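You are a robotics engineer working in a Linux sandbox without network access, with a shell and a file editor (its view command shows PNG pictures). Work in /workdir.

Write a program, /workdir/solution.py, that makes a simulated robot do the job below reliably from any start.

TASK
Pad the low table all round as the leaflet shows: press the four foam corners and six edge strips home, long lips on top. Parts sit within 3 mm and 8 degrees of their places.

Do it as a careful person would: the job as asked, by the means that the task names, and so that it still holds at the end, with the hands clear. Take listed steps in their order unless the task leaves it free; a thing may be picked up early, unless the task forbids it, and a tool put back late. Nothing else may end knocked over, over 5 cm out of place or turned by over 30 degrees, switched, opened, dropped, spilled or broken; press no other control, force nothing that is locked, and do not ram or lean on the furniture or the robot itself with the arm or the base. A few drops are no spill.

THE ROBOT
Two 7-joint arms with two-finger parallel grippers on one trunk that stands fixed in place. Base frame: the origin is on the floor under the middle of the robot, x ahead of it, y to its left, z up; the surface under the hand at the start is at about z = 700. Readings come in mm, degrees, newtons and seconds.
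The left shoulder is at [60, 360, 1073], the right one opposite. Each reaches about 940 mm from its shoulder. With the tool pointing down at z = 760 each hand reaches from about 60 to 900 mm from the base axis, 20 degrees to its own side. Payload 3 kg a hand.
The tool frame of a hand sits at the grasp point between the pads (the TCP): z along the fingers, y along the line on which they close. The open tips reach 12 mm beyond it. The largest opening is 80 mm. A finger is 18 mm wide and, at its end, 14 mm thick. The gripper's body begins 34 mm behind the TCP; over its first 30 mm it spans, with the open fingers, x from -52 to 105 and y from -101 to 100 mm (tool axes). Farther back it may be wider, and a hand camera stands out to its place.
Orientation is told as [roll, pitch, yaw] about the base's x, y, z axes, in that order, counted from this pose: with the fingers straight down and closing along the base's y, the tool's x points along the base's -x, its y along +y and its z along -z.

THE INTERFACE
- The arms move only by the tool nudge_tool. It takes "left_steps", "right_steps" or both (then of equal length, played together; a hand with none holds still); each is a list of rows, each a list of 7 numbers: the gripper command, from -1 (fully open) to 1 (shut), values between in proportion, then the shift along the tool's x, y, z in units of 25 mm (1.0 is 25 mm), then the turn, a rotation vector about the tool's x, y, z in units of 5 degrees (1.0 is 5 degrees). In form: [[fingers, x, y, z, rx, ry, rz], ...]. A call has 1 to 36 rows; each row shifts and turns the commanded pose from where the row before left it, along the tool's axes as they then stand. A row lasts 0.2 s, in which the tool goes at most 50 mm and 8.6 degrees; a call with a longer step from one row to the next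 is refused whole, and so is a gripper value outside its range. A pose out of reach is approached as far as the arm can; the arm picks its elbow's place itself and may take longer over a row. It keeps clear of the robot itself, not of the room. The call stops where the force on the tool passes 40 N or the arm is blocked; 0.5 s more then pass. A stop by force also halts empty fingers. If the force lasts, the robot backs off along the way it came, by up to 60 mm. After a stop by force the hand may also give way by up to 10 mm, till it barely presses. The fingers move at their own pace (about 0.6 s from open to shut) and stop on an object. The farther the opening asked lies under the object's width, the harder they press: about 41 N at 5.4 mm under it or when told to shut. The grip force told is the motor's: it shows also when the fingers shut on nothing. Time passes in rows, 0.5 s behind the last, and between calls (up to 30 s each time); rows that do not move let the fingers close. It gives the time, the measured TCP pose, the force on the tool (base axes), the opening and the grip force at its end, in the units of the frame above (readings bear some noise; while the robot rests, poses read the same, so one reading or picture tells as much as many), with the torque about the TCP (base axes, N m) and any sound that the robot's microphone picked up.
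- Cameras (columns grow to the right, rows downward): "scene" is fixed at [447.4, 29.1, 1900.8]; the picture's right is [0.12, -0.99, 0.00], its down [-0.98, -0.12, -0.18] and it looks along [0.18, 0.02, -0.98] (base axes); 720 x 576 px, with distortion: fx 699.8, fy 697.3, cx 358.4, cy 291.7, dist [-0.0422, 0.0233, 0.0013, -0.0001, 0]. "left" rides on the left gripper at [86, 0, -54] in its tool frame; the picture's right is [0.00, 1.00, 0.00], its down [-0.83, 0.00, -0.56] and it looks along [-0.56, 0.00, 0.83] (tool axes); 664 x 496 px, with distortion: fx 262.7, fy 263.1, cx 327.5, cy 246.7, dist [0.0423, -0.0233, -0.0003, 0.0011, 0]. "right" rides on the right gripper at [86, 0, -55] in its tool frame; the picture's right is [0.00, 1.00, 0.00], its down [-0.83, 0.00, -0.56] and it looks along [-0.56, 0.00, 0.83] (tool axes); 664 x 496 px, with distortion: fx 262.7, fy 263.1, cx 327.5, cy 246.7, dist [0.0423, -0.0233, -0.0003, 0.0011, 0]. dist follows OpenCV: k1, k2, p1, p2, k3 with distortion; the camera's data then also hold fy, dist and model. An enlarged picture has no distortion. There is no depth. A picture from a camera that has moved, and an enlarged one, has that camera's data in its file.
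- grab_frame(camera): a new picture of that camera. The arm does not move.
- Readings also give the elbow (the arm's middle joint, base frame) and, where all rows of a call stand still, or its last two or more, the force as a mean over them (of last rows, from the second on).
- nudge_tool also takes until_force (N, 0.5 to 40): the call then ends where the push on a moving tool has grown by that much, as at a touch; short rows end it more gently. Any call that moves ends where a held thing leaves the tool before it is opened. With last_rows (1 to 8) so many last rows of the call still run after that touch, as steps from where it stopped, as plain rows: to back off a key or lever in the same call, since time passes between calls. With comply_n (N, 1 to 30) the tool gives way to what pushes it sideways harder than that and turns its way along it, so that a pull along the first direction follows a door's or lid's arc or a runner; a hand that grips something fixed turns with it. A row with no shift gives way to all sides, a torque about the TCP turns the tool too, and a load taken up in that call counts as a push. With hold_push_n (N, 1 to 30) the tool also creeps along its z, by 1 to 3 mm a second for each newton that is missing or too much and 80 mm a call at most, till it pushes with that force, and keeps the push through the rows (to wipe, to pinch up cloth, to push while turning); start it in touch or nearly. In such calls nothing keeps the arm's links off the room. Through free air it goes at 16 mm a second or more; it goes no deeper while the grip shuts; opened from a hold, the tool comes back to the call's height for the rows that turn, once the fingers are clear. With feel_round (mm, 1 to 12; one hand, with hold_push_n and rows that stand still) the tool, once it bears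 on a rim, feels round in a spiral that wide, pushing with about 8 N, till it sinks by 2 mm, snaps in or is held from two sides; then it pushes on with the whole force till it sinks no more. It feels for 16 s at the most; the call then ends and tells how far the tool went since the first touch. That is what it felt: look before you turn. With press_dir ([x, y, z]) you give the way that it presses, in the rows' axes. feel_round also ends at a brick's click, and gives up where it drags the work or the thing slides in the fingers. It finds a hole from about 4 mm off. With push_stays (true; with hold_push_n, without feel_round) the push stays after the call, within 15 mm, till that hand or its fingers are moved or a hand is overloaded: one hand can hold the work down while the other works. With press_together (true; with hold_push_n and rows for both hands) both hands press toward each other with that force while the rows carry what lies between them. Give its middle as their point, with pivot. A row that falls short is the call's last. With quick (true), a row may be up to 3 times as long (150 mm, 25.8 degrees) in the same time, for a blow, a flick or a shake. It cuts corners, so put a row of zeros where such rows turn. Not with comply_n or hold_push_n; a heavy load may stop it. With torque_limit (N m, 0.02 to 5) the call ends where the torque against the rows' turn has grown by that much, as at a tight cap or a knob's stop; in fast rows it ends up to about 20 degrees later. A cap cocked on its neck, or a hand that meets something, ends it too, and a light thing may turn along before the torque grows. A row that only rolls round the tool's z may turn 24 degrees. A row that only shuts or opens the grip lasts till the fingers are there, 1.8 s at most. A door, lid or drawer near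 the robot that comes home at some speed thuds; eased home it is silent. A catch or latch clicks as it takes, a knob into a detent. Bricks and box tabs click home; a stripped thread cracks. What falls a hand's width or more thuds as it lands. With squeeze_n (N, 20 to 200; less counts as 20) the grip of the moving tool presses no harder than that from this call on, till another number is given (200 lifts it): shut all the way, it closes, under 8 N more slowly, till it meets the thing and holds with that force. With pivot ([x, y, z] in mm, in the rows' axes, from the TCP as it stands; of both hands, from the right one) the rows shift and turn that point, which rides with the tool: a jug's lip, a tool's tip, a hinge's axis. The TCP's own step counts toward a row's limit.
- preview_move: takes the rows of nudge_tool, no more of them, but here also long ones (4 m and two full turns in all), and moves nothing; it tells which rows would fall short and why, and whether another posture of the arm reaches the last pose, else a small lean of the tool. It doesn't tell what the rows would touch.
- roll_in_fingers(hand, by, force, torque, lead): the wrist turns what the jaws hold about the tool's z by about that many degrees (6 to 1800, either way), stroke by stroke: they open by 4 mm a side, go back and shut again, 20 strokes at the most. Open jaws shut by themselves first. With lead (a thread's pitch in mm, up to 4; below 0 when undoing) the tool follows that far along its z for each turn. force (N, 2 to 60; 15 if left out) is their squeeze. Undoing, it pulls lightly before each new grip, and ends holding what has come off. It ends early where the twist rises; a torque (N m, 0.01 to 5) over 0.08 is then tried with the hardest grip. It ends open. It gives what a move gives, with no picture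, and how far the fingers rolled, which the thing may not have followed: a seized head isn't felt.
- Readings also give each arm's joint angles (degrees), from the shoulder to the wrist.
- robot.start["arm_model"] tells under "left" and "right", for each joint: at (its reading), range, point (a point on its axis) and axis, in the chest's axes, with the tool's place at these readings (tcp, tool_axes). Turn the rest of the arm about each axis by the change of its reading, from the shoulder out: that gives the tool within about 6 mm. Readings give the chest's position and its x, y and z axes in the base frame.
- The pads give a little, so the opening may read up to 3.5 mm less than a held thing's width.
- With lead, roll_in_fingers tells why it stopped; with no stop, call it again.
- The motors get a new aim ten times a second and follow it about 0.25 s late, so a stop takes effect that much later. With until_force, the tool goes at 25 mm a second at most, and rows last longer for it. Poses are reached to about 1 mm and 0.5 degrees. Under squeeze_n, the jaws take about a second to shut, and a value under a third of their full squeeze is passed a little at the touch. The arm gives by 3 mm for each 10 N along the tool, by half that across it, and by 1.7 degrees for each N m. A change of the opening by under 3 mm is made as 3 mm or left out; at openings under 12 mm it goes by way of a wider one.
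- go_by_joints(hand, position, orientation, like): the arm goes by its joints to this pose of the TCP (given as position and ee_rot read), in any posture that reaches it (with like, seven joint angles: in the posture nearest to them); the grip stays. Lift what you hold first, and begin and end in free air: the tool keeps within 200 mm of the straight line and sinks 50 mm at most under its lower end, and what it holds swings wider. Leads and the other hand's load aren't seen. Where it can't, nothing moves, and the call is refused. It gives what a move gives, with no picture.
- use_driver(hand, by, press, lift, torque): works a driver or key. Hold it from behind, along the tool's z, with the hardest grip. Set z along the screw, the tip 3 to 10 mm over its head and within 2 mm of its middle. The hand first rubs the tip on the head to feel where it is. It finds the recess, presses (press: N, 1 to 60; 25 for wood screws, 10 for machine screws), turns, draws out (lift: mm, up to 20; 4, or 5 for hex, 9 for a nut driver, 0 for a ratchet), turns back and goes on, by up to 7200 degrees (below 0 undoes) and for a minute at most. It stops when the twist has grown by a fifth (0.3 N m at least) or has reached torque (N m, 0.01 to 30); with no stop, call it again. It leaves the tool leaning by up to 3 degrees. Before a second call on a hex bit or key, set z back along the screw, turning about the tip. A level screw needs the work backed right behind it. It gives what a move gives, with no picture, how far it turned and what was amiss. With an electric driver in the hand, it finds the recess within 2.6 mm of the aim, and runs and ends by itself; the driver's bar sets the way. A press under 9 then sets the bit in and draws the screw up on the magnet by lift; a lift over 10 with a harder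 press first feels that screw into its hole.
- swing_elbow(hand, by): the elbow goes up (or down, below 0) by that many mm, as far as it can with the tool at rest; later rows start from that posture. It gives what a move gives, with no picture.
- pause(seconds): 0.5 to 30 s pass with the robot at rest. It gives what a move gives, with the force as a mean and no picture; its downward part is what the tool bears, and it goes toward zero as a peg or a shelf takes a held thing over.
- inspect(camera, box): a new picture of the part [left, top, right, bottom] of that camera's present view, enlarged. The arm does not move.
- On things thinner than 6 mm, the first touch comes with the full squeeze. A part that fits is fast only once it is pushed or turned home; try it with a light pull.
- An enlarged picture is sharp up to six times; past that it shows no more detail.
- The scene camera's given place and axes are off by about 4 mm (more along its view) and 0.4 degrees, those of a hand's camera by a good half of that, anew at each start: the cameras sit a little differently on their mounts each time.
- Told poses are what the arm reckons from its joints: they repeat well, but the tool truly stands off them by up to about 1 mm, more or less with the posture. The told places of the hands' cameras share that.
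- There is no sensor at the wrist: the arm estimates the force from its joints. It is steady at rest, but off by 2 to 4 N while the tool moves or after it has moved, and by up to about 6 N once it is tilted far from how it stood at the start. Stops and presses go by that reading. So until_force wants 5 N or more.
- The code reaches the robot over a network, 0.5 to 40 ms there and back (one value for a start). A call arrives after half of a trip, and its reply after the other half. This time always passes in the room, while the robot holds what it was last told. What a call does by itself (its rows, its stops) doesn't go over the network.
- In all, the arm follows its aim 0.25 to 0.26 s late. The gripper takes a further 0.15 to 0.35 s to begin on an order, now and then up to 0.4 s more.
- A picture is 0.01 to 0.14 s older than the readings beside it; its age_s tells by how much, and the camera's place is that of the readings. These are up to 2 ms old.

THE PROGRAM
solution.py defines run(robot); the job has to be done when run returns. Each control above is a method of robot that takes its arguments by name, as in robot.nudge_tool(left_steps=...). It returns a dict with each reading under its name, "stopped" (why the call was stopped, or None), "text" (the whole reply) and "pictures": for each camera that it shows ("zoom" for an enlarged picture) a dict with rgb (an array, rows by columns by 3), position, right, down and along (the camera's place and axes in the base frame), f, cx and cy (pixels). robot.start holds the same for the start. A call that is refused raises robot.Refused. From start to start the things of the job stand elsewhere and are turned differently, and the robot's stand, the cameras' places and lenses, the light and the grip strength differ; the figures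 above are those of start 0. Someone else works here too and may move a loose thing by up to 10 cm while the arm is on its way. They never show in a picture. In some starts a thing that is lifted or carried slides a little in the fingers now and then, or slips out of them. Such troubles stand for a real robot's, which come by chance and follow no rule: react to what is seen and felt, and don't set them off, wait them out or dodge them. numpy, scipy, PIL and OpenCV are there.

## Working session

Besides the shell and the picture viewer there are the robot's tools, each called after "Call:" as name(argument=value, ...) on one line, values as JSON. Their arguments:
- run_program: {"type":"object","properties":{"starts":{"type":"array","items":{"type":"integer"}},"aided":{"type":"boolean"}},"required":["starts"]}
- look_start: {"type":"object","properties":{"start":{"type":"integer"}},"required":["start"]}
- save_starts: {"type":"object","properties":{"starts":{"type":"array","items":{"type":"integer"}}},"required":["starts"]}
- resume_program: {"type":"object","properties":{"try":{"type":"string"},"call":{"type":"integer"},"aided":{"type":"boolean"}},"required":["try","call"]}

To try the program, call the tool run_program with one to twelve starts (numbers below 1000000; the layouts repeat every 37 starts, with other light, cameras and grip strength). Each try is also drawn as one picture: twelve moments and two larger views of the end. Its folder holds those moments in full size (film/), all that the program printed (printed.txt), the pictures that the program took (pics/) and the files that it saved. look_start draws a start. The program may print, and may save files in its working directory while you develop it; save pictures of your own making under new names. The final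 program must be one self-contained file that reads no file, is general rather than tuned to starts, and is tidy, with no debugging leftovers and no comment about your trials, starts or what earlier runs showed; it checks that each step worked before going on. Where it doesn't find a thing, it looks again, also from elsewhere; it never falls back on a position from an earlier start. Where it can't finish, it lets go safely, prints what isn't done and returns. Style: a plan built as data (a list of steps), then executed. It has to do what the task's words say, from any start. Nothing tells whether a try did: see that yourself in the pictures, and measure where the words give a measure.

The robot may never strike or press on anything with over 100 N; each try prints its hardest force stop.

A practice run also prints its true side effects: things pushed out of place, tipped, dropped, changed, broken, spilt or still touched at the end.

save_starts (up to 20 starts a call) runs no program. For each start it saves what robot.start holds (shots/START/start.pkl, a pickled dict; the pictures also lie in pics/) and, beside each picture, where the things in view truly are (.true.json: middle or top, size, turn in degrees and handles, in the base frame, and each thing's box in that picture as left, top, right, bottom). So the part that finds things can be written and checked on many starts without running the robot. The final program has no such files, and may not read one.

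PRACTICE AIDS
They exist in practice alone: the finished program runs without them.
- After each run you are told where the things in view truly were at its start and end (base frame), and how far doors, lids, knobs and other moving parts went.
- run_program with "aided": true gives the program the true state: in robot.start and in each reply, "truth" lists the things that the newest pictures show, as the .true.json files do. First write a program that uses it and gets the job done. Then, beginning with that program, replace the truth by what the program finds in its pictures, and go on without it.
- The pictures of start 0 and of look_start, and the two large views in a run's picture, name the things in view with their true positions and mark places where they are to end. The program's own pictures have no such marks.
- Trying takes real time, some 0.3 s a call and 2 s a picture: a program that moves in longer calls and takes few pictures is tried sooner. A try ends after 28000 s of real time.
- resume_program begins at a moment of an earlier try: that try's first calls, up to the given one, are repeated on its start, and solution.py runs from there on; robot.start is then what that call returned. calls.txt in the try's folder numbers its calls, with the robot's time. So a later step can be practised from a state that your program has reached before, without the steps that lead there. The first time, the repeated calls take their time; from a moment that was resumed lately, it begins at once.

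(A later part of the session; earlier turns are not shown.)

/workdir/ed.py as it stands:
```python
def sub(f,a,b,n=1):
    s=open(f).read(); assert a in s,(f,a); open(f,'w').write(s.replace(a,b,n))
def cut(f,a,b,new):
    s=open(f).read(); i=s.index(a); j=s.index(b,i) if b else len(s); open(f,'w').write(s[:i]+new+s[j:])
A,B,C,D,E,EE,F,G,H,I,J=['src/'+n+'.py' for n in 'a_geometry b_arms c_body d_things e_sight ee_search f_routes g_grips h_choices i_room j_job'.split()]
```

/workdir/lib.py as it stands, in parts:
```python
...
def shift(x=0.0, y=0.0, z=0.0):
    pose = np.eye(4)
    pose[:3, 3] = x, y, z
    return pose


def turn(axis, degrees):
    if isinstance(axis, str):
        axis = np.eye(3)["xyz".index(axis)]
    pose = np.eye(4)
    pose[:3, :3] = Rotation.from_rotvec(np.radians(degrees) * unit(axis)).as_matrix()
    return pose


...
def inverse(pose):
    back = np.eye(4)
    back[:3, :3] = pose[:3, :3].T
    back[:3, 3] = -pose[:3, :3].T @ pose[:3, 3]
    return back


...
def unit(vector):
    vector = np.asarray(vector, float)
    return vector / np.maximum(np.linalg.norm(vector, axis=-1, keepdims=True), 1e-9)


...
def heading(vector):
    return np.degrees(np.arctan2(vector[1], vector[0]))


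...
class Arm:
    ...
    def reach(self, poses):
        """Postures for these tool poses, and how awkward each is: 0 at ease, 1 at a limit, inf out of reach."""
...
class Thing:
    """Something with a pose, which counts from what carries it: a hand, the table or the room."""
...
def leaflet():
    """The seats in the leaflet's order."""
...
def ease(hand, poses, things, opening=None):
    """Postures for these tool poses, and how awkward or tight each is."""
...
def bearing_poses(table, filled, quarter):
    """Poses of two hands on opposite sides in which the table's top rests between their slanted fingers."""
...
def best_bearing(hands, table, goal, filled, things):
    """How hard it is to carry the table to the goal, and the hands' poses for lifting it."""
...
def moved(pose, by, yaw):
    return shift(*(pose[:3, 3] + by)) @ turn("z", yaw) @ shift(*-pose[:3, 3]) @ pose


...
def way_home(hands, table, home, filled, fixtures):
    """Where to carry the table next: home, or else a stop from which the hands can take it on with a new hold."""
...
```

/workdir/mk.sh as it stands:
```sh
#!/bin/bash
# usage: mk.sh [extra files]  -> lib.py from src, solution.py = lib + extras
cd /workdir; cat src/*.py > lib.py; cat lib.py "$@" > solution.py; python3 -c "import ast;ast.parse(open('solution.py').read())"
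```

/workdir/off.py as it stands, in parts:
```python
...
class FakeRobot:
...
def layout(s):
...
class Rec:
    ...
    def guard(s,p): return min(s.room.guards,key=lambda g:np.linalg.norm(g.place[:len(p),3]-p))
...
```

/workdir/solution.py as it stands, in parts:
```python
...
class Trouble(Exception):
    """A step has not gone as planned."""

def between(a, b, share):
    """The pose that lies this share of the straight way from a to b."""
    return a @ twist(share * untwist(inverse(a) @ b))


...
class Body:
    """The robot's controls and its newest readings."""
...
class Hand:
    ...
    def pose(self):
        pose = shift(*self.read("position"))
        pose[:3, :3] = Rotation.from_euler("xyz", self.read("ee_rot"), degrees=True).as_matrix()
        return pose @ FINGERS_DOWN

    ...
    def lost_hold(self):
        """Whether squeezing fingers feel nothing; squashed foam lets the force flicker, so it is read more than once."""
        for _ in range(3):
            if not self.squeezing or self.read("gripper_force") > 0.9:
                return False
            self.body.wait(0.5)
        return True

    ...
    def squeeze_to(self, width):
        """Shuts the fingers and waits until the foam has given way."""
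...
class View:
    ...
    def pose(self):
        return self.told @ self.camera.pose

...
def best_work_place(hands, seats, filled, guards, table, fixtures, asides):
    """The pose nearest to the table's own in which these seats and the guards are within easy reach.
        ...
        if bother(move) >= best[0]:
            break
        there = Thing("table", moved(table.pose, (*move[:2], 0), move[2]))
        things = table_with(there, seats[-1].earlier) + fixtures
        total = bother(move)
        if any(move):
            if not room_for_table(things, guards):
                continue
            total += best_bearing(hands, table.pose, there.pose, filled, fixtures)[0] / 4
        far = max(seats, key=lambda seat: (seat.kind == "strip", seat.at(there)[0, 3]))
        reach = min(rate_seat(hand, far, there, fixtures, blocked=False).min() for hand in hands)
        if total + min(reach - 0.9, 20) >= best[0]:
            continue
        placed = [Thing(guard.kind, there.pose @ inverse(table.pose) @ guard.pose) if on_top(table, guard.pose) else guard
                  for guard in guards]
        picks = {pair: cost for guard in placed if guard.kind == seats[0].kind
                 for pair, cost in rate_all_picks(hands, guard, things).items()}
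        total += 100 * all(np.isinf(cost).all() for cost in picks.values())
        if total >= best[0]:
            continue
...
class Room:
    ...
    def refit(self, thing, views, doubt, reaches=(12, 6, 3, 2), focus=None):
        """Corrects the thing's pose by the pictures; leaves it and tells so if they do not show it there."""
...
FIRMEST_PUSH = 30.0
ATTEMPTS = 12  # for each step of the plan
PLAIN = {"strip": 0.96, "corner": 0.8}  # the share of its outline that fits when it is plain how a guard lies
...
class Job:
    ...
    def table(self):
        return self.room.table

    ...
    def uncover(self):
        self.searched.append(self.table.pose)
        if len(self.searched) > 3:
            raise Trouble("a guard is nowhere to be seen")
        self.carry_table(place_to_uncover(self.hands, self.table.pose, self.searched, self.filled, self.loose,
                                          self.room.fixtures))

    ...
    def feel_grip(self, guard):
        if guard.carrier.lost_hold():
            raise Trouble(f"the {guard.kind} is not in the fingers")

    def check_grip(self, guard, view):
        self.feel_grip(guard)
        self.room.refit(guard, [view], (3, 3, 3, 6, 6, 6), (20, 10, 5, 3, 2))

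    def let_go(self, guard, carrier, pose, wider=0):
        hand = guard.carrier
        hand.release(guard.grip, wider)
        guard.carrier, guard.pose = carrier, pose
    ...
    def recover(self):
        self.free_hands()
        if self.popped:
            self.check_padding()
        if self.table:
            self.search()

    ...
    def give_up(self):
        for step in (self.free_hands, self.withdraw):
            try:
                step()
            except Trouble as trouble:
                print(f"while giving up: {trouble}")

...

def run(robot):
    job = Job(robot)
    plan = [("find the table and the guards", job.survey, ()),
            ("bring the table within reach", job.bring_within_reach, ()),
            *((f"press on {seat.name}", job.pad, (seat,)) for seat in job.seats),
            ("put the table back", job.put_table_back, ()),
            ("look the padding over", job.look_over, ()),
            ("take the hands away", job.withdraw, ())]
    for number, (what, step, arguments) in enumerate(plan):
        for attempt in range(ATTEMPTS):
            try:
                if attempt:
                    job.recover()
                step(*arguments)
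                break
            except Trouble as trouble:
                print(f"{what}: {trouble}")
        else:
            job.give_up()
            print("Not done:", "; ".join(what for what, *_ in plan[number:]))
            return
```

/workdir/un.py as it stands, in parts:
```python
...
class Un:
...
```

```bash
cd /workdir; python3 un.py 062_start624 a.png 836 840 866 926 956 998 1019 1040 & python3 un.py 062_start617 b.png 460 472 477 505 510 514 556 600 & python3 un.py 062_start608 c.png 783 806 908 944 946 951 1005 1040; wait; python3 -c "
import cv2,numpy as np
cv2.imwrite('o1.png',np.vstack([cv2.imread(f) for f in ('a.png','b.png','c.png')]))"; python3 un.py 062_start608 list 430 565;  python3 un.py 062_start593 list 900 1120
cat > t94.py <<'EOF'
from un import *
U = Un('runs/062_start593'); H = U.b.hands
n = np.array([-(872+853-854-835), 0, 0])
P = np.array([(478,-157,854),(751,78,872),(609,244,853),(336,10,835)], float); c = P.mean(0); x = unit(P[1]+P[2]-P[0]-P[3]); y = unit(P[2]+P[3]-P[0]-P[1]); T = shift(*c); T[:3,:3] = Rotation.from_matrix(np.c_[x, y, np.cross(x, y)]).as_matrix()
home = moved(T, np.array([33, 25, 0]), -33); seats = leaflet(); fx = [Thing('leaflet', shift(885, 30, 715))]
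for q in range(4):
    if (T @ turn('z', 90 * q))[1, 0] > 0.4:
        ps = list(bearing_poses(T, seats, q)); print(q, [(p[:3, 3], ease(h, [p, home @ inverse(T) @ p], fx)[1], np.degrees(h.arm.reach(p)[0]).round()) for h, p in zip(H, ps)])
w = way_home(H, T, home, seats, fx); print(w[:3, 3], heading(w[:, 0]), best_bearing(H, T, w, seats, fx)[0])
EOF
python3 t94.py
```

```text
........................... [457r 784,-27,943] [458l 360,178,854]. [460r 784,-27,943] [461l 343,191,854].. [464l 638,98,941]....... S S.. [476l 635,93,1020]. [478l 637,99,923].......ppp.... [493r 781,-28,938] [494l 396,151,936]....... [502l 342,196,883].. [505l 343,194,857]..... [511l 354,187,859].... [516l 353,187,858]........................... [544r 784,-26,939] [545l 368,181,930].. [548l 659,481,880]. [550l 657,412,783].......p.... [563r 344,53,919] [564l 789,114,952].
.pp.... [907r 361,-89,917] [908l 697,204,957]....... [916l 706,199,912]..... [922l 709,200,885]..... [928l 700,192,884]..... [934l 691,183,884]............................. [964r 372,-92,924] [965l 677,172,957].. [968r 805,-374,875]. [970r 803,-305,785].......pp.... [984l 695,196,945] [985r 350,-103,938]....... [993r 353,-103,889]. [995r 355,-103,862]. [997r 363,-96,861].. [1000r 371,-90,863]...................................... [1039l 701,195,947] [1040r 383,-71,942].. [1043l 656,434,878]. [1045l 658,362,783]....p.... [1055r 684,-18,951] [1056l 473,221,939]..... [1062l 476,218,888]. [1064l 478,218,859]..... [1070l 486,210,861].. [1073l 495,198,861].............................. [1104r 691,-21,953] [1105l 504,186,942]... [1109l 702,298,873]. [1111l 699,436,873].. [1114l 695,434,879]. [1116l 697,413,771]....
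0 [(array([704.97, 180.83, 848.91]), array([ 0., inf]), array([[  11.,   43.,    0.,   88.,   23.,   62., -143.]])), (array([384.89, -94.34, 827.81]), array([inf, inf]), array([[ 46.,  16.,  -1., 164.,  13., -29., -10.]]))]
1 [(array([453.78, 150.21, 826.16]), array([inf,  0.]), array([[ 14.,  20.,   3., 159., -27., -28.,  -6.]])), (array([636.08, -63.72, 850.56]), array([0., 0.]), array([[  23.,   36.,    0.,  101.,   26.,   50., -126.]]))]
[576.5   68.75 853.5 ] 7.684749494027916 inf
```

View /workdir/o1.png

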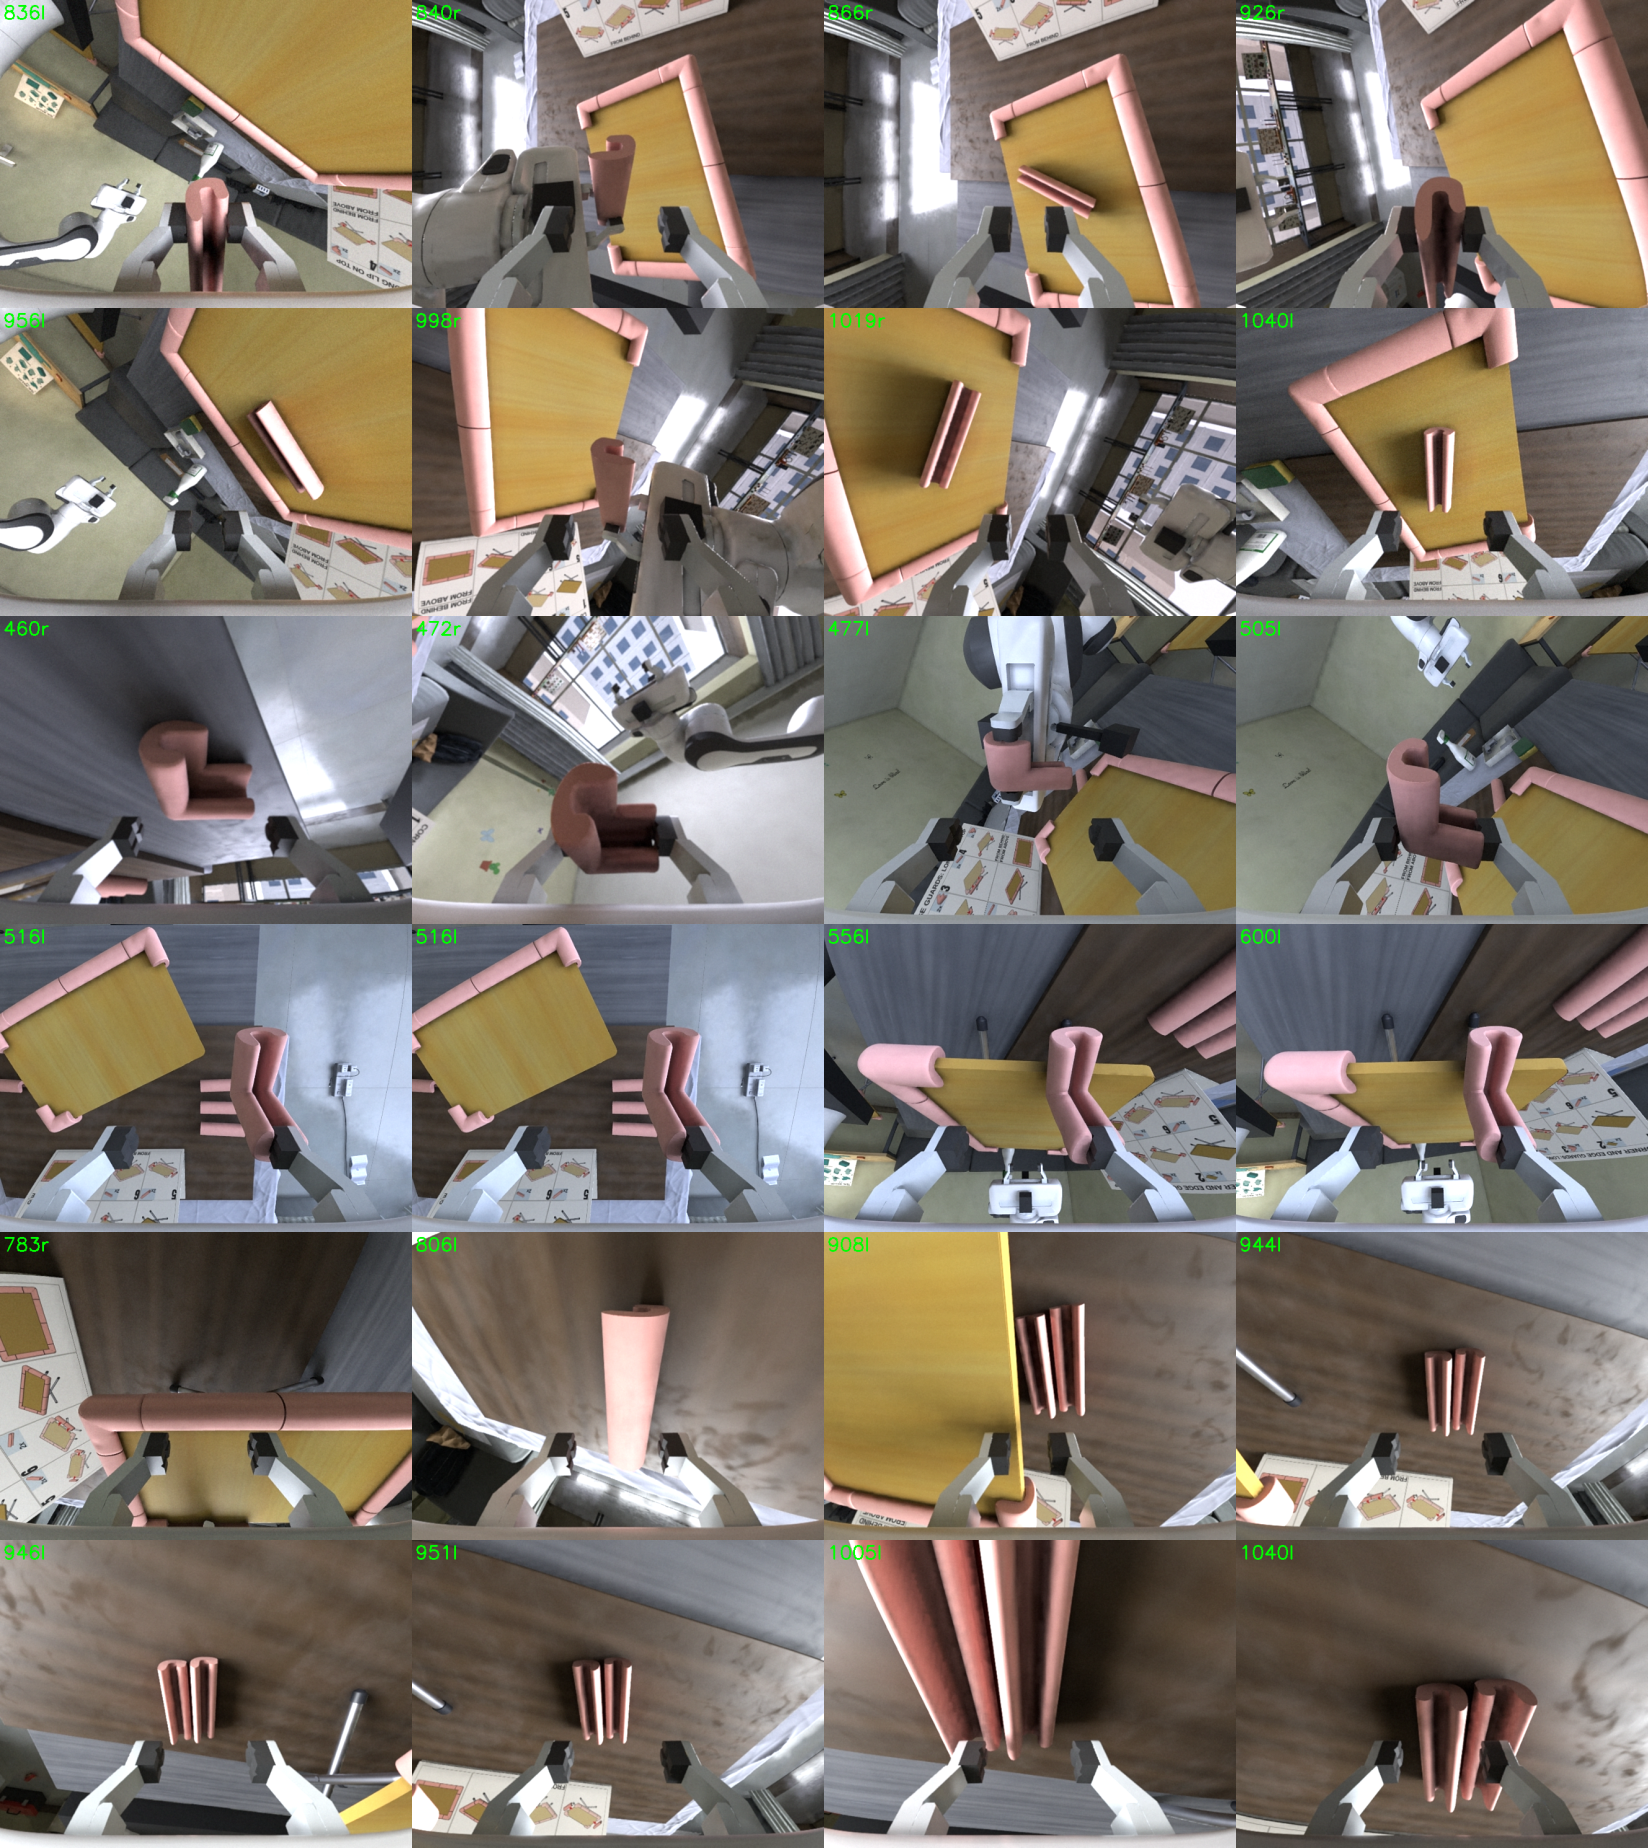

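```bash
cd /workdir; cat > p5.py <<'EOF'
from ed import *
sub(J, '''    def check_grip(self, guard, view):
        self.feel_grip(guard)
        self.room.refit(guard, [view], (3, 3, 3, 6, 6, 6), (20, 10, 5, 3, 2))
''', '''    def check_grip(self, guard, view):
        """Corrects the guard's pose in the fingers; one that is seen there but hardly felt is squeezed a little more."""
        hand = guard.carrier
        if self.room.refit(guard, [view], (3, 3, 3, 6, 6, 6), (20, 10, 5, 3, 2)) and hand.lost_hold():
            hand.squeeze_to(hand.asked - 5)
        self.feel_grip(guard)
''')
sub(J, "ATTEMPTS = 12", "ATTEMPTS = 20")
sub(H, '''            total += best_bearing(hands, table.pose, there.pose, filled, fixtures)[0] / 4
''', '''            total += best_bearing(hands, table.pose, there.pose, filled, fixtures)[0] / 4
            nudged = shift(-15) @ there.pose  # it has to be lifted from there again, padded and perhaps a little nearer
            total += 6 * np.isinf(best_bearing(hands, nudged, nudged, [*filled, *seats], fixtures)[0])
''')
# a guard that is nowhere to be seen ends the job at once
sub(C, '''def between(a, b, share):''', '''class DeadEnd(Trouble):
    """A step cannot be done, however often it is tried."""


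def between(a, b, share):''')
sub(J, '''            raise Trouble("a guard is nowhere to be seen")''', '''            raise DeadEnd("a guard is nowhere to be seen")''')
cut(J, '''def run(robot):''', None, '''def carry_out(job, what, step, arguments):
    """Tries a step of the plan, and again after putting right what went wrong; tells whether it is done."""
    for attempt in range(ATTEMPTS):
        try:
            if attempt:
                job.recover()
            step(*arguments)
            return True
        except Trouble as trouble:
            print(f"{what}: {trouble}")
            if isinstance(trouble, DeadEnd):
                break
    return False


def run(robot):
    job = Job(robot)
    plan = [("find the table and the guards", job.survey, ()),
            ("bring the table within reach", job.bring_within_reach, ()),
            *((f"press on {seat.name}", job.pad, (seat,)) for seat in job.seats),
            ("put the table back", job.put_table_back, ()),
            ("look the padding over", job.look_over, ()),
            ("take the hands away", job.withdraw, ())]
    for number, entry in enumerate(plan):
        if not carry_out(job, *entry):
            job.give_up()
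            print("Not done:", "; ".join(what for what, *_ in plan[number:]))
            return
''')
EOF
python3 p5.py; ./mk.sh; awk 'length>130' solution.py | wc -l; cat > t95.py <<'EOF'
import sys, time, importlib
import off
M = importlib.import_module(sys.argv[1]); np = M.np
for s in (593 % 37, 23, 16, 25):
    T, G, b = off.layout(s); b = M.Body(off.FakeRobot(b.reading)); T = M.Thing('table', T.pose); G = [M.Thing(g.kind, g.pose) for g in G]
    x, y, z = np.array([g.pose[:3, 3] for g in G]).T; fx = [M.Thing('leaflet', M.shift(x.max() + 80, (y.min() + y.max()) / 2, 715))]
    oc = 0.4 * (y.min() + y.max()) - T.pose[1, 3]; t0 = time.time()
    g = M.best_work_place(b.hands, M.leaflet(), {}, G, T, fx, [oc * (abs(oc) > 25)])
    print(sys.argv[1], s, T.pose[:2, 3].round(), round(M.heading(T.pose[:, 0])), '->', g[:2, 3].round(), round(M.heading(g[:, 0])), round(time.time() - t0), flush=True)
EOF
(timeout 100 python3 t95.py final_062 > o1.txt 2>&1 & timeout 100 python3 t95.py lib > o2.txt 2>&1; wait); cat o1.txt o2.txt
```

```text
0
final_062 1 [583.  67.] 8 -> [548.  67.] 20 23
final_062 23 [660.  30.] -90 -> [535.  30.] -90 44
final_062 16 [560.  87.] -16 -> [560.  87.] -39 21
lib 1 [583.  67.] 8 -> [548.  67.] 20 25
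lib 23 [660.  30.] -90 -> [535.  30.] -90 44
lib 16 [560.  87.] -16 -> [560.  87.] -39 22
```

```bash
cd /workdir; cp -r src src_063; cp solution.py final_063.py; python3 -c "import solution; print(solution.run)"
```

```text
<function run at 0x7f695aeb9e40>
```

Call:
run_program(starts=[704,708,712,716,720,724,728,732,736,739])

```text
start 704: the program ran to its end; ended at 1477 s after 996 calls; force stops 0; side effects: none; picture: runs/063_start704/film.png
truly, at the start (base frame, mm): low table middle [583.0, 67.0, 782.0], turned 8.0 degrees; foam corner piece middle [568.0, 305.0, 732.0], turned 41.0 degrees; foam corner piece middle [567.0, -256.0, 732.0], turned 44.0 degrees; foam corner piece middle [567.0, -354.0, 732.0], turned 47.0 degrees; foam corner piece middle [566.0, 399.0, 732.0], turned 50.0 degrees; foam edge strip middle [661.0, 365.0, 732.0], turned -88.0 degrees; foam edge strip middle [661.0, -305.0, 732.0], turned -93.0 degrees; foam edge strip middle [733.0, 365.0, 732.0], turned -91.0 degrees; foam edge strip middle [733.0, -305.0, 732.0], turned -88.0 degrees; foam edge strip middle [805.0, 365.0, 732.0], turned -93.0 degrees; foam edge strip middle [805.0, -305.0, 732.0], turned -91.0 degrees
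truly, at the end (base frame, mm): low table middle [585.0, 69.0, 782.0], turned 8.0 degrees; foam corner piece middle [745.0, 202.0, 856.0], turned 142.0 degrees; foam corner piece middle [774.0, -15.0, 861.0], turned 53.0 degrees; foam corner piece middle [417.0, -63.0, 842.0], turned -38.0 degrees; foam corner piece middle [388.0, 155.0, 837.0], turned -127.0 degrees; foam edge strip middle [769.0, 95.0, 859.0], turned 97.0 degrees; foam edge strip middle [666.0, -39.0, 855.0], turned 8.0 degrees; foam edge strip middle [635.0, 197.0, 850.0], turned -172.0 degrees; foam edge strip middle [527.0, -58.0, 848.0], turned 8.0 degrees; foam edge strip middle [496.0, 179.0, 843.0], turned -172.0 degrees; foam edge strip middle [393.0, 45.0, 839.0], turned -83.0 degrees; sponge middle [522.0, -485.0, 716.0]; spare corner guard middle [559.0, -589.0, 719.0], turned -134.0 degrees; guard tray middle [605.0, -645.0, 717.0], turned -90.0 degrees; spray bottle middle [790.0, -695.0, 835.0], turned 80.0 degrees; spare corner guard middle [652.0, -703.0, 719.0], turned 44.0 degrees
truly, parts that move: spray bottle trigger turns from 0 (shut) to 20 (open) degrees: -0 at the start, -0 to -0 on the way, -0 at the end
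press on the other corner of the second long side: stopped in row 11 (left hand): the held thing left the tool; the commanded pose is now the measured one
press on the other corner of the second long side: the corner is not where it was
the other strip of the second long side: the strip is not in the fingers
press on the other strip of the second long side: the strip has come off the edge
press on the other strip of the second long side: the strip is not in the fingers
press on the other strip of the second long side: the strip is not in the fingers

start 708: the program ran to its end; ended at 1111 s after 808 calls; force stops 0; side effects: none; picture: runs/063_start708/film.png
truly, at the start (base frame, mm): low table middle [660.0, 80.0, 788.0], turned -90.0 degrees; foam corner piece middle [568.0, 355.0, 732.0], turned 41.0 degrees; foam corner piece middle [567.0, -206.0, 732.0], turned 44.0 degrees; foam corner piece middle [567.0, -304.0, 732.0], turned 47.0 degrees; foam corner piece middle [566.0, 449.0, 732.0], turned 50.0 degrees; foam edge strip middle [661.0, 415.0, 732.0], turned -88.0 degrees; foam edge strip middle [661.0, -255.0, 732.0], turned -93.0 degrees; foam edge strip middle [733.0, 415.0, 732.0], turned -91.0 degrees; foam edge strip middle [733.0, -255.0, 732.0], turned -88.0 degrees; foam edge strip middle [805.0, 415.0, 732.0], turned -93.0 degrees; foam edge strip middle [805.0, -255.0, 732.0], turned -91.0 degrees
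truly, at the end (base frame, mm): low table middle [664.0, 76.0, 788.0], turned -90.0 degrees; foam corner piece middle [772.0, 257.0, 855.0], turned 135.0 degrees; foam corner piece middle [556.0, -106.0, 855.0], turned -45.0 degrees; foam corner piece middle [775.0, -104.0, 855.0], turned 45.0 degrees; foam corner piece middle [553.0, 255.0, 855.0], turned -135.0 degrees; foam edge strip middle [784.0, 6.0, 855.0], turned 90.0 degrees; foam edge strip middle [665.0, -114.0, 855.0], turned 0.0 degrees; foam edge strip middle [662.0, 265.0, 855.0], turned -180.0 degrees; foam edge strip middle [545.0, 4.0, 855.0], turned -90.0 degrees; foam edge strip middle [783.0, 147.0, 855.0], turned 90.0 degrees; foam edge strip middle [544.0, 145.0, 855.0], turned -90.0 degrees; spray bottle trigger middle [783.0, -681.0, 925.0], turned to -0.0 degrees (shut 0.0, open 20.0); spare corner guard middle [559.0, -539.0, 719.0], turned -134.0 degrees; sponge middle [522.0, -435.0, 716.0]; guard tray middle [605.0, -595.0, 717.0], turned -90.0 degrees; spray bottle middle [790.0, -645.0, 835.0], turned 80.0 degrees
truly, parts that move: spray bottle trigger turns from 0 (shut) to 20 (open) degrees: -0 at the start, -0 to -0 on the way, -0 at the end
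press on one corner of the second long side: the corner is not where it was
press on one strip of the second long side: the table is not where it was

start 712: the program ran to its end; ended at 1034 s after 768 calls; force stops 0; side effects: none; picture: runs/063_start712/film.png
truly, at the start (base frame, mm): low table middle [617.0, 47.0, 788.0], turned -173.0 degrees; foam corner piece middle [568.0, 305.0, 732.0], turned 41.0 degrees; foam corner piece middle [567.0, -256.0, 732.0], turned 44.0 degrees; foam corner piece middle [567.0, -354.0, 732.0], turned 47.0 degrees; foam corner piece middle [566.0, 399.0, 732.0], turned 50.0 degrees; foam edge strip middle [661.0, 365.0, 732.0], turned -88.0 degrees; foam edge strip middle [661.0, -305.0, 732.0], turned -93.0 degrees; foam edge strip middle [733.0, 365.0, 732.0], turned -91.0 degrees; foam edge strip middle [733.0, -305.0, 732.0], turned -88.0 degrees; foam edge strip middle [805.0, 365.0, 732.0], turned -93.0 degrees; foam edge strip middle [805.0, -305.0, 732.0], turned -91.0 degrees
truly, at the end (base frame, mm): low table middle [620.0, 47.0, 788.0], turned -173.0 degrees; foam corner piece middle [428.0, 133.0, 855.0], turned -128.0 degrees; foam corner piece middle [455.0, -85.0, 855.0], turned -38.0 degrees; foam corner piece middle [813.0, -40.0, 855.0], turned 52.0 degrees; foam corner piece middle [785.0, 178.0, 855.0], turned 142.0 degrees; foam edge strip middle [809.0, 70.0, 855.0], turned 97.0 degrees; foam edge strip middle [705.0, -63.0, 855.0], turned 7.0 degrees; foam edge strip middle [675.0, 174.0, 855.0], turned -173.0 degrees; foam edge strip middle [565.0, -81.0, 855.0], turned 7.0 degrees; foam edge strip middle [535.0, 156.0, 855.0], turned -173.0 degrees; foam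 edge strip middle [432.0, 23.0, 855.0], turned -83.0 degrees; sponge middle [522.0, -485.0, 716.0]; spare corner guard middle [559.0, -589.0, 719.0], turned -134.0 degrees; guard tray middle [605.0, -645.0, 717.0], turned -90.0 degrees; spray bottle middle [790.0, -695.0, 835.0], turned 80.0 degrees; spare corner guard middle [652.0, -703.0, 719.0], turned 44.0 degrees
truly, parts that move: spray bottle trigger turns from 0 (shut) to 20 (open) degrees: -0 at the start, -0 to -0 on the way, -0 at the end
press on the other corner of the first long side: the corner is not in the fingers

start 716: the program ran to its end; ended at 997 s after 757 calls; force stops 0; side effects: none; picture: runs/063_start716/film.png
truly, at the start (base frame, mm): low table middle [577.0, 43.0, 780.0], turned 171.0 degrees; foam corner piece middle [568.0, 305.0, 732.0], turned 41.0 degrees; foam corner piece middle [567.0, -256.0, 732.0], turned 44.0 degrees; foam corner piece middle [567.0, -354.0, 732.0], turned 47.0 degrees; foam corner piece middle [566.0, 399.0, 732.0], turned 50.0 degrees; foam edge strip middle [661.0, 365.0, 732.0], turned -88.0 degrees; foam edge strip middle [661.0, -305.0, 732.0], turned -93.0 degrees; foam edge strip middle [733.0, 365.0, 732.0], turned -91.0 degrees; foam edge strip middle [733.0, -305.0, 732.0], turned -88.0 degrees; foam edge strip middle [805.0, 365.0, 732.0], turned -93.0 degrees; foam edge strip middle [805.0, -305.0, 732.0], turned -91.0 degrees; sponge middle [522.0, -485.0, 716.0]
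truly, at the end (base frame, mm): low table middle [548.0, 44.0, 780.0], turned -166.0 degrees; foam corner piece middle [344.0, 107.0, 837.0], turned -121.0 degrees; foam corner piece middle [745.0, -21.0, 857.0], turned 59.0 degrees; foam corner piece middle [396.0, -106.0, 837.0], turned -31.0 degrees; foam corner piece middle [694.0, 192.0, 857.0], turned 149.0 degrees; foam edge strip middle [729.0, 88.0, 858.0], turned 104.0 degrees; foam edge strip middle [641.0, -56.0, 851.0], turned 14.0 degrees; foam edge strip middle [585.0, 176.0, 851.0], turned -166.0 degrees; foam edge strip middle [505.0, -90.0, 843.0], turned 14.0 degrees; foam edge strip middle [448.0, 142.0, 843.0], turned -166.0 degrees; foam edge strip middle [360.0, -2.0, 837.0], turned -76.0 degrees; sponge middle [522.0, -485.0, 716.0]; spare corner guard middle [559.0, -589.0, 719.0], turned -134.0 degrees; guard tray middle [605.0, -645.0, 717.0], turned -90.0 degrees; spray bottle middle [790.0, -695.0, 835.0], turned 80.0 degrees; spare corner guard middle [652.0, -703.0, 719.0], turned 44.0 degrees
truly, parts that move: spray bottle trigger turns from 0 (shut) to 20 (open) degrees: -0 at the start, -0 to -0 on the way, -0 at the end
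press on the strip of the other short side: the strip is not where it was

start 720: the program ran to its end; ended at 1173 s after 901 calls; force stops 0; side effects: none; picture: runs/063_start720/film.png
truly, at the start (base frame, mm): low table middle [637.0, 66.0, 780.0], turned -171.0 degrees; foam corner piece middle [668.0, 405.0, 732.0], turned 41.0 degrees; foam corner piece middle [667.0, -156.0, 732.0], turned 44.0 degrees; foam corner piece middle [667.0, -254.0, 732.0], turned 47.0 degrees; foam corner piece middle [666.0, 499.0, 732.0], turned 50.0 degrees; foam edge strip middle [761.0, 465.0, 732.0], turned -88.0 degrees; foam edge strip middle [761.0, -205.0, 732.0], turned -93.0 degrees; foam edge strip middle [833.0, 465.0, 732.0], turned -91.0 degrees; foam edge strip middle [833.0, -205.0, 732.0], turned -88.0 degrees; foam edge strip middle [905.0, 464.0, 732.0], turned -93.0 degrees; foam edge strip middle [905.0, -205.0, 732.0], turned -91.0 degrees
truly, at the end (base frame, mm): low table middle [639.0, 64.0, 780.0], turned -172.0 degrees; foam corner piece middle [797.0, 198.0, 857.0], turned 143.0 degrees; foam corner piece middle [441.0, 146.0, 837.0], turned -127.0 degrees; foam corner piece middle [474.0, -71.0, 837.0], turned -37.0 degrees; foam corner piece middle [829.0, -19.0, 857.0], turned 53.0 degrees; foam edge strip middle [823.0, 91.0, 858.0], turned 98.0 degrees; foam edge strip middle [723.0, -44.0, 851.0], turned 8.0 degrees; foam edge strip middle [688.0, 192.0, 851.0], turned -172.0 degrees; foam edge strip middle [448.0, 36.0, 837.0], turned -82.0 degrees; foam edge strip middle [548.0, 171.0, 843.0], turned -172.0 degrees; foam edge strip middle [583.0, -65.0, 843.0], turned 8.0 degrees; spare corner guard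 middle [659.0, -489.0, 719.0], turned -134.0 degrees; spray bottle trigger middle [884.0, -631.0, 925.0], turned to -0.0 degrees (shut 0.0, open 20.0); sponge middle [622.0, -385.0, 716.0]; guard tray middle [705.0, -545.0, 717.0], turned -90.0 degrees; spare corner guard middle [752.0, -603.0, 719.0], turned 44.0 degrees
truly, parts that move: spray bottle trigger turns from 0 (shut) to 20 (open) degrees: -0 at the start, -0 to -0 on the way, -0 at the end
press on the other strip of the second long side: stopped in row 4 (left hand): the held thing left the tool; the commanded pose is now the measured one

start 724: the program ran to its end; ended at 1068 s after 771 calls; force stops 0; side effects: none; picture: runs/063_start724/film.png
truly, at the start (base frame, mm): low table middle [606.0, 1.0, 780.0], turned 179.0 degrees; foam corner piece middle [618.0, 255.0, 732.0], turned 41.0 degrees; foam corner piece middle [617.0, -306.0, 732.0], turned 44.0 degrees; foam corner piece middle [617.0, -404.0, 732.0], turned 47.0 degrees; foam corner piece middle [616.0, 349.0, 732.0], turned 50.0 degrees; foam edge strip middle [711.0, 315.0, 732.0], turned -88.0 degrees; foam edge strip middle [711.0, -355.0, 732.0], turned -93.0 degrees; foam edge strip middle [783.0, 315.0, 732.0], turned -91.0 degrees; foam edge strip middle [783.0, -355.0, 732.0], turned -88.0 degrees; foam edge strip middle [855.0, 315.0, 732.0], turned -93.0 degrees; foam edge strip middle [855.0, -355.0, 732.0], turned -91.0 degrees
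truly, at the end (base frame, mm): low table middle [572.0, -2.0, 780.0], turned 155.0 degrees; foam corner piece middle [452.0, 175.0, 837.0], turned -160.0 degrees; foam corner piece middle [360.0, -25.0, 837.0], turned -70.0 degrees; foam corner piece middle [687.0, -175.0, 857.0], turned 20.0 degrees; foam corner piece middle [778.0, 24.0, 857.0], turned 110.0 degrees; foam edge strip middle [397.0, 79.0, 837.0], turned -115.0 degrees; foam edge strip middle [583.0, -138.0, 851.0], turned -25.0 degrees; foam edge strip middle [683.0, 79.0, 851.0], turned 155.0 degrees; foam edge strip middle [455.0, -79.0, 843.0], turned -25.0 degrees; foam edge strip middle [555.0, 138.0, 843.0], turned 155.0 degrees; foam edge strip middle [741.0, -80.0, 858.0], turned 65.0 degrees; sponge middle [572.0, -535.0, 716.0]; spare corner guard middle [609.0, -639.0, 719.0], turned -134.0 degrees; guard tray middle [655.0, -695.0, 717.0], turned -90.0 degrees
truly, parts that move: spray bottle trigger turns from 0 (shut) to 20 (open) degrees: -0 at the start, -0 to -0 on the way, -0 at the end
press on the other strip of the first long side: the strip is not where it was

start 728: the program ran to its end; ended at 1932 s after 1254 calls; force stops 0; side effects: none; picture: runs/063_start728/film.png
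truly, at the start (base frame, mm): low table middle [661.0, 76.0, 788.0], turned 150.0 degrees; foam corner piece middle [618.0, 355.0, 732.0], turned 41.0 degrees; foam corner piece middle [617.0, -206.0, 732.0], turned 44.0 degrees; foam corner piece middle [617.0, -304.0, 732.0], turned 47.0 degrees; foam corner piece middle [616.0, 449.0, 732.0], turned 50.0 degrees; foam edge strip middle [711.0, 415.0, 732.0], turned -88.0 degrees; foam edge strip middle [711.0, -255.0, 732.0], turned -93.0 degrees; foam edge strip middle [783.0, 415.0, 732.0], turned -91.0 degrees; foam edge strip middle [783.0, -255.0, 732.0], turned -88.0 degrees; foam edge strip middle [855.0, 415.0, 732.0], turned -93.0 degrees; foam edge strip middle [855.0, -255.0, 732.0], turned -91.0 degrees; sponge middle [572.0, -435.0, 716.0]
truly, at the end (base frame, mm): low table middle [613.0, -89.0, 788.0], turned 127.0 degrees; foam corner piece middle [593.0, 121.0, 855.0], turned 172.0 degrees; foam corner piece middle [633.0, -299.0, 855.0], turned -8.0 degrees; foam corner piece middle [809.0, -168.0, 855.0], turned 82.0 degrees; foam corner piece middle [418.0, -10.0, 855.0], turned -98.0 degrees; foam edge strip middle [667.0, 39.0, 855.0], turned 127.0 degrees; foam edge strip middle [475.0, -104.0, 855.0], turned -53.0 degrees; foam edge strip middle [500.0, 63.0, 855.0], turned -143.0 degrees; foam edge strip middle [727.0, -241.0, 855.0], turned 37.0 degrees; foam edge strip middle [751.0, -74.0, 855.0], turned 127.0 degrees; foam edge strip middle [560.0, -217.0, 855.0], turned -53.0 degrees; spare corner guard middle [609.0, -539.0, 719.0], turned -134.0 degrees; sponge middle [572.0, -435.0, 716.0]; guard tray middle [655.0, -595.0, 717.0], turned -90.0 degrees; spare corner guard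 middle [702.0, -653.0, 719.0], turned 44.0 degrees; spray bottle middle [840.0, -645.0, 835.0], turned 80.0 degrees
truly, parts that move: spray bottle trigger turns from 0 (shut) to 20 (open) degrees: -0 at the start, -0 to -0 on the way, -0 at the end
press on the strip of one short side: stopped in row 3 (right hand): the held thing left the tool; the commanded pose is now the measured one
press on the strip of one short side: the strip is not in the fingers
the strip of the other short side: the strip is not in the fingers
press on the strip of the other short side: the strip has come off the edge
press on one strip of the second long side: the strip is not where it was
press on the other strip of the second long side: the strip is not seen in the fingers
freeing the hands: stopped in row 5 (right hand): the held thing left the tool; the commanded pose is now the measured one
put the table back: the left hand has no free way
put the table back: the left hand has no free way
put the table back: the left hand has no free way
put the table back: the left hand has no free way
put the table back: the left hand has no free way
put the table back: the left hand has no free way
put the table back: the left hand has no free way
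put the table back: the left hand has no free way
put the table back: the left hand has no free way
put the table back: the left hand has no free way
put the table back: the left hand has no free way
put the table back: the left hand has no free way
put the table back: the left hand has no free way
put the table back: the left hand has no free way
put the table back: the left hand has no free way
put the table back: the left hand has no free way
put the table back: the left hand has no free way
put the table back: the left hand has no free way
put the table back: the left hand has no free way
put the table back: the left hand has no free way
Not done: put the table back; look the padding over; take the hands away

start 732: the program ran to its end; ended at 1129 s after 866 calls; force stops 0; side effects: none; picture: runs/063_start732/film.png
truly, at the start (base frame, mm): low table middle [608.0, 128.0, 788.0], turned -92.0 degrees; foam corner piece middle [568.0, 405.0, 732.0], turned 41.0 degrees; foam corner piece middle [567.0, -156.0, 732.0], turned 44.0 degrees; foam corner piece middle [567.0, -254.0, 732.0], turned 47.0 degrees; foam corner piece middle [566.0, 499.0, 732.0], turned 50.0 degrees; foam edge strip middle [661.0, 465.0, 732.0], turned -88.0 degrees; foam edge strip middle [661.0, -205.0, 732.0], turned -93.0 degrees; foam edge strip middle [733.0, 465.0, 732.0], turned -91.0 degrees; foam edge strip middle [733.0, -205.0, 732.0], turned -88.0 degrees; foam edge strip middle [805.0, 465.0, 732.0], turned -93.0 degrees; foam edge strip middle [805.0, -205.0, 732.0], turned -91.0 degrees; sponge middle [522.0, -385.0, 716.0]
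truly, at the end (base frame, mm): low table middle [609.0, 135.0, 788.0], turned -92.0 degrees; foam corner piece middle [725.0, 311.0, 855.0], turned 133.0 degrees; foam corner piece middle [493.0, -42.0, 855.0], turned -47.0 degrees; foam corner piece middle [712.0, -49.0, 855.0], turned 43.0 degrees; foam corner piece middle [506.0, 319.0, 855.0], turned -137.0 degrees; foam edge strip middle [726.0, 60.0, 855.0], turned 88.0 degrees; foam edge strip middle [602.0, -55.0, 855.0], turned -2.0 degrees; foam edge strip middle [731.0, 201.0, 855.0], turned 88.0 degrees; foam edge strip middle [492.0, 209.0, 855.0], turned -92.0 degrees; foam edge strip middle [615.0, 325.0, 855.0], turned 178.0 degrees; foam edge strip middle [487.0, 68.0, 855.0], turned -92.0 degrees; spray bottle trigger middle [784.0, -631.0, 925.0], turned to -0.0 degrees (shut 0.0, open 20.0); spare corner guard middle [559.0, -489.0, 719.0], turned -134.0 degrees; guard tray middle [605.0, -545.0, 717.0], turned -90.0 degrees; spray bottle middle [790.0, -595.0, 835.0], turned 80.0 degrees; sponge middle [522.0, -385.0, 716.0]
truly, parts that move: spray bottle trigger turns from 0 (shut) to 20 (open) degrees: -0 at the start, -0 to -0 on the way, -0 at the end
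press on the other strip of the first long side: the strip is not where it was
one strip of the second long side: the table has moved
one strip of the second long side: the table has moved
one strip of the second long side: the table has moved
press on one strip of the second long side: the strip does not go onto the edge

start 736: the program ran to its end; ended at 1143 s after 849 calls; force stops 0; side effects: none; picture: runs/063_start736/film.png
truly, at the start (base frame, mm): low table middle [629.0, -70.0, 788.0], turned 174.0 degrees; foam corner piece middle [568.0, 255.0, 732.0], turned 41.0 degrees; foam corner piece middle [567.0, -306.0, 732.0], turned 44.0 degrees; foam corner piece middle [567.0, -404.0, 732.0], turned 47.0 degrees; foam corner piece middle [566.0, 349.0, 732.0], turned 50.0 degrees; foam edge strip middle [661.0, 315.0, 732.0], turned -88.0 degrees; foam edge strip middle [661.0, -355.0, 732.0], turned -93.0 degrees; foam edge strip middle [733.0, 315.0, 732.0], turned -91.0 degrees; foam edge strip middle [733.0, -355.0, 732.0], turned -88.0 degrees; foam edge strip middle [805.0, 315.0, 732.0], turned -93.0 degrees; foam edge strip middle [805.0, -355.0, 732.0], turned -91.0 degrees; sponge middle [522.0, -535.0, 716.0]
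truly, at the end (base frame, mm): low table middle [629.0, -70.0, 788.0], turned 175.0 degrees; foam corner piece middle [459.0, 56.0, 855.0], turned -140.0 degrees; foam corner piece middle [439.0, -163.0, 855.0], turned -50.0 degrees; foam corner piece middle [798.0, -196.0, 855.0], turned 40.0 degrees; foam corner piece middle [818.0, 22.0, 855.0], turned 130.0 degrees; foam edge strip middle [818.0, -88.0, 855.0], turned 85.0 degrees; foam edge strip middle [688.0, -196.0, 855.0], turned -5.0 degrees; foam edge strip middle [440.0, -53.0, 855.0], turned -95.0 degrees; foam edge strip middle [548.0, -183.0, 855.0], turned -5.0 degrees; foam edge strip middle [710.0, 42.0, 855.0], turned 175.0 degrees; foam edge strip middle [570.0, 55.0, 855.0], turned 175.0 degrees; sponge middle [522.0, -535.0, 716.0]; spare corner guard middle [559.0, -639.0, 719.0], turned -134.0 degrees; guard tray middle [605.0, -695.0, 717.0], turned -90.0 degrees; spray bottle middle [790.0, -745.0, 835.0], turned 80.0 degrees
truly, parts that move: spray bottle trigger turns from 0 (shut) to 20 (open) degrees: -0 at the start, -0 to -0 on the way, -0 at the end

start 739: the program ran to its end; ended at 1427 s after 989 calls; force stops 0; side effects: none; picture: runs/063_start739/film.png
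truly, at the start (base frame, mm): low table middle [710.0, 80.0, 788.0], turned -90.0 degrees; foam corner piece middle [618.0, 355.0, 732.0], turned 41.0 degrees; foam corner piece middle [617.0, -206.0, 732.0], turned 44.0 degrees; foam corner piece middle [617.0, -304.0, 732.0], turned 47.0 degrees; foam corner piece middle [616.0, 449.0, 732.0], turned 50.0 degrees; foam edge strip middle [711.0, 415.0, 732.0], turned -88.0 degrees; foam edge strip middle [711.0, -255.0, 732.0], turned -93.0 degrees; foam edge strip middle [783.0, 415.0, 732.0], turned -91.0 degrees; foam edge strip middle [783.0, -255.0, 732.0], turned -88.0 degrees; foam edge strip middle [855.0, 415.0, 732.0], turned -93.0 degrees; foam edge strip middle [855.0, -255.0, 732.0], turned -91.0 degrees; sponge middle [572.0, -435.0, 716.0]; spare corner guard middle [609.0, -539.0, 719.0], turned -134.0 degrees
truly, at the end (base frame, mm): low table middle [713.0, 75.0, 788.0], turned -89.0 degrees; foam corner piece middle [820.0, 257.0, 855.0], turned 136.0 degrees; foam corner piece middle [606.0, -106.0, 855.0], turned -44.0 degrees; foam corner piece middle [825.0, -103.0, 855.0], turned 46.0 degrees; foam corner piece middle [601.0, 254.0, 855.0], turned -134.0 degrees; foam edge strip middle [595.0, 3.0, 855.0], turned -89.0 degrees; foam edge strip middle [716.0, -114.0, 855.0], turned 1.0 degrees; foam edge strip middle [711.0, 265.0, 855.0], turned -179.0 degrees; foam edge strip middle [593.0, 144.0, 855.0], turned -89.0 degrees; foam edge strip middle [832.0, 148.0, 855.0], turned 91.0 degrees; foam edge strip middle [833.0, 7.0, 855.0], turned 91.0 degrees; spare corner guard middle [609.0, -539.0, 719.0], turned -134.0 degrees; sponge middle [572.0, -435.0, 716.0]; guard tray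 middle [655.0, -595.0, 717.0], turned -90.0 degrees; spare corner guard middle [702.0, -653.0, 719.0], turned 44.0 degrees; spray bottle middle [840.0, -645.0, 835.0], turned 80.0 degrees
truly, parts that move: spray bottle trigger turns from 0 (shut) to 20 (open) degrees: -0 at the start, -0 to -0 on the way, -0 at the end
press on the other strip of the second long side: stopped in row 17 (left hand): the held thing left the tool; the commanded pose is now the measured one
press on the other strip of the second long side: the strip is not where it was
press on the other strip of the second long side: the strip is not in the fingers
```

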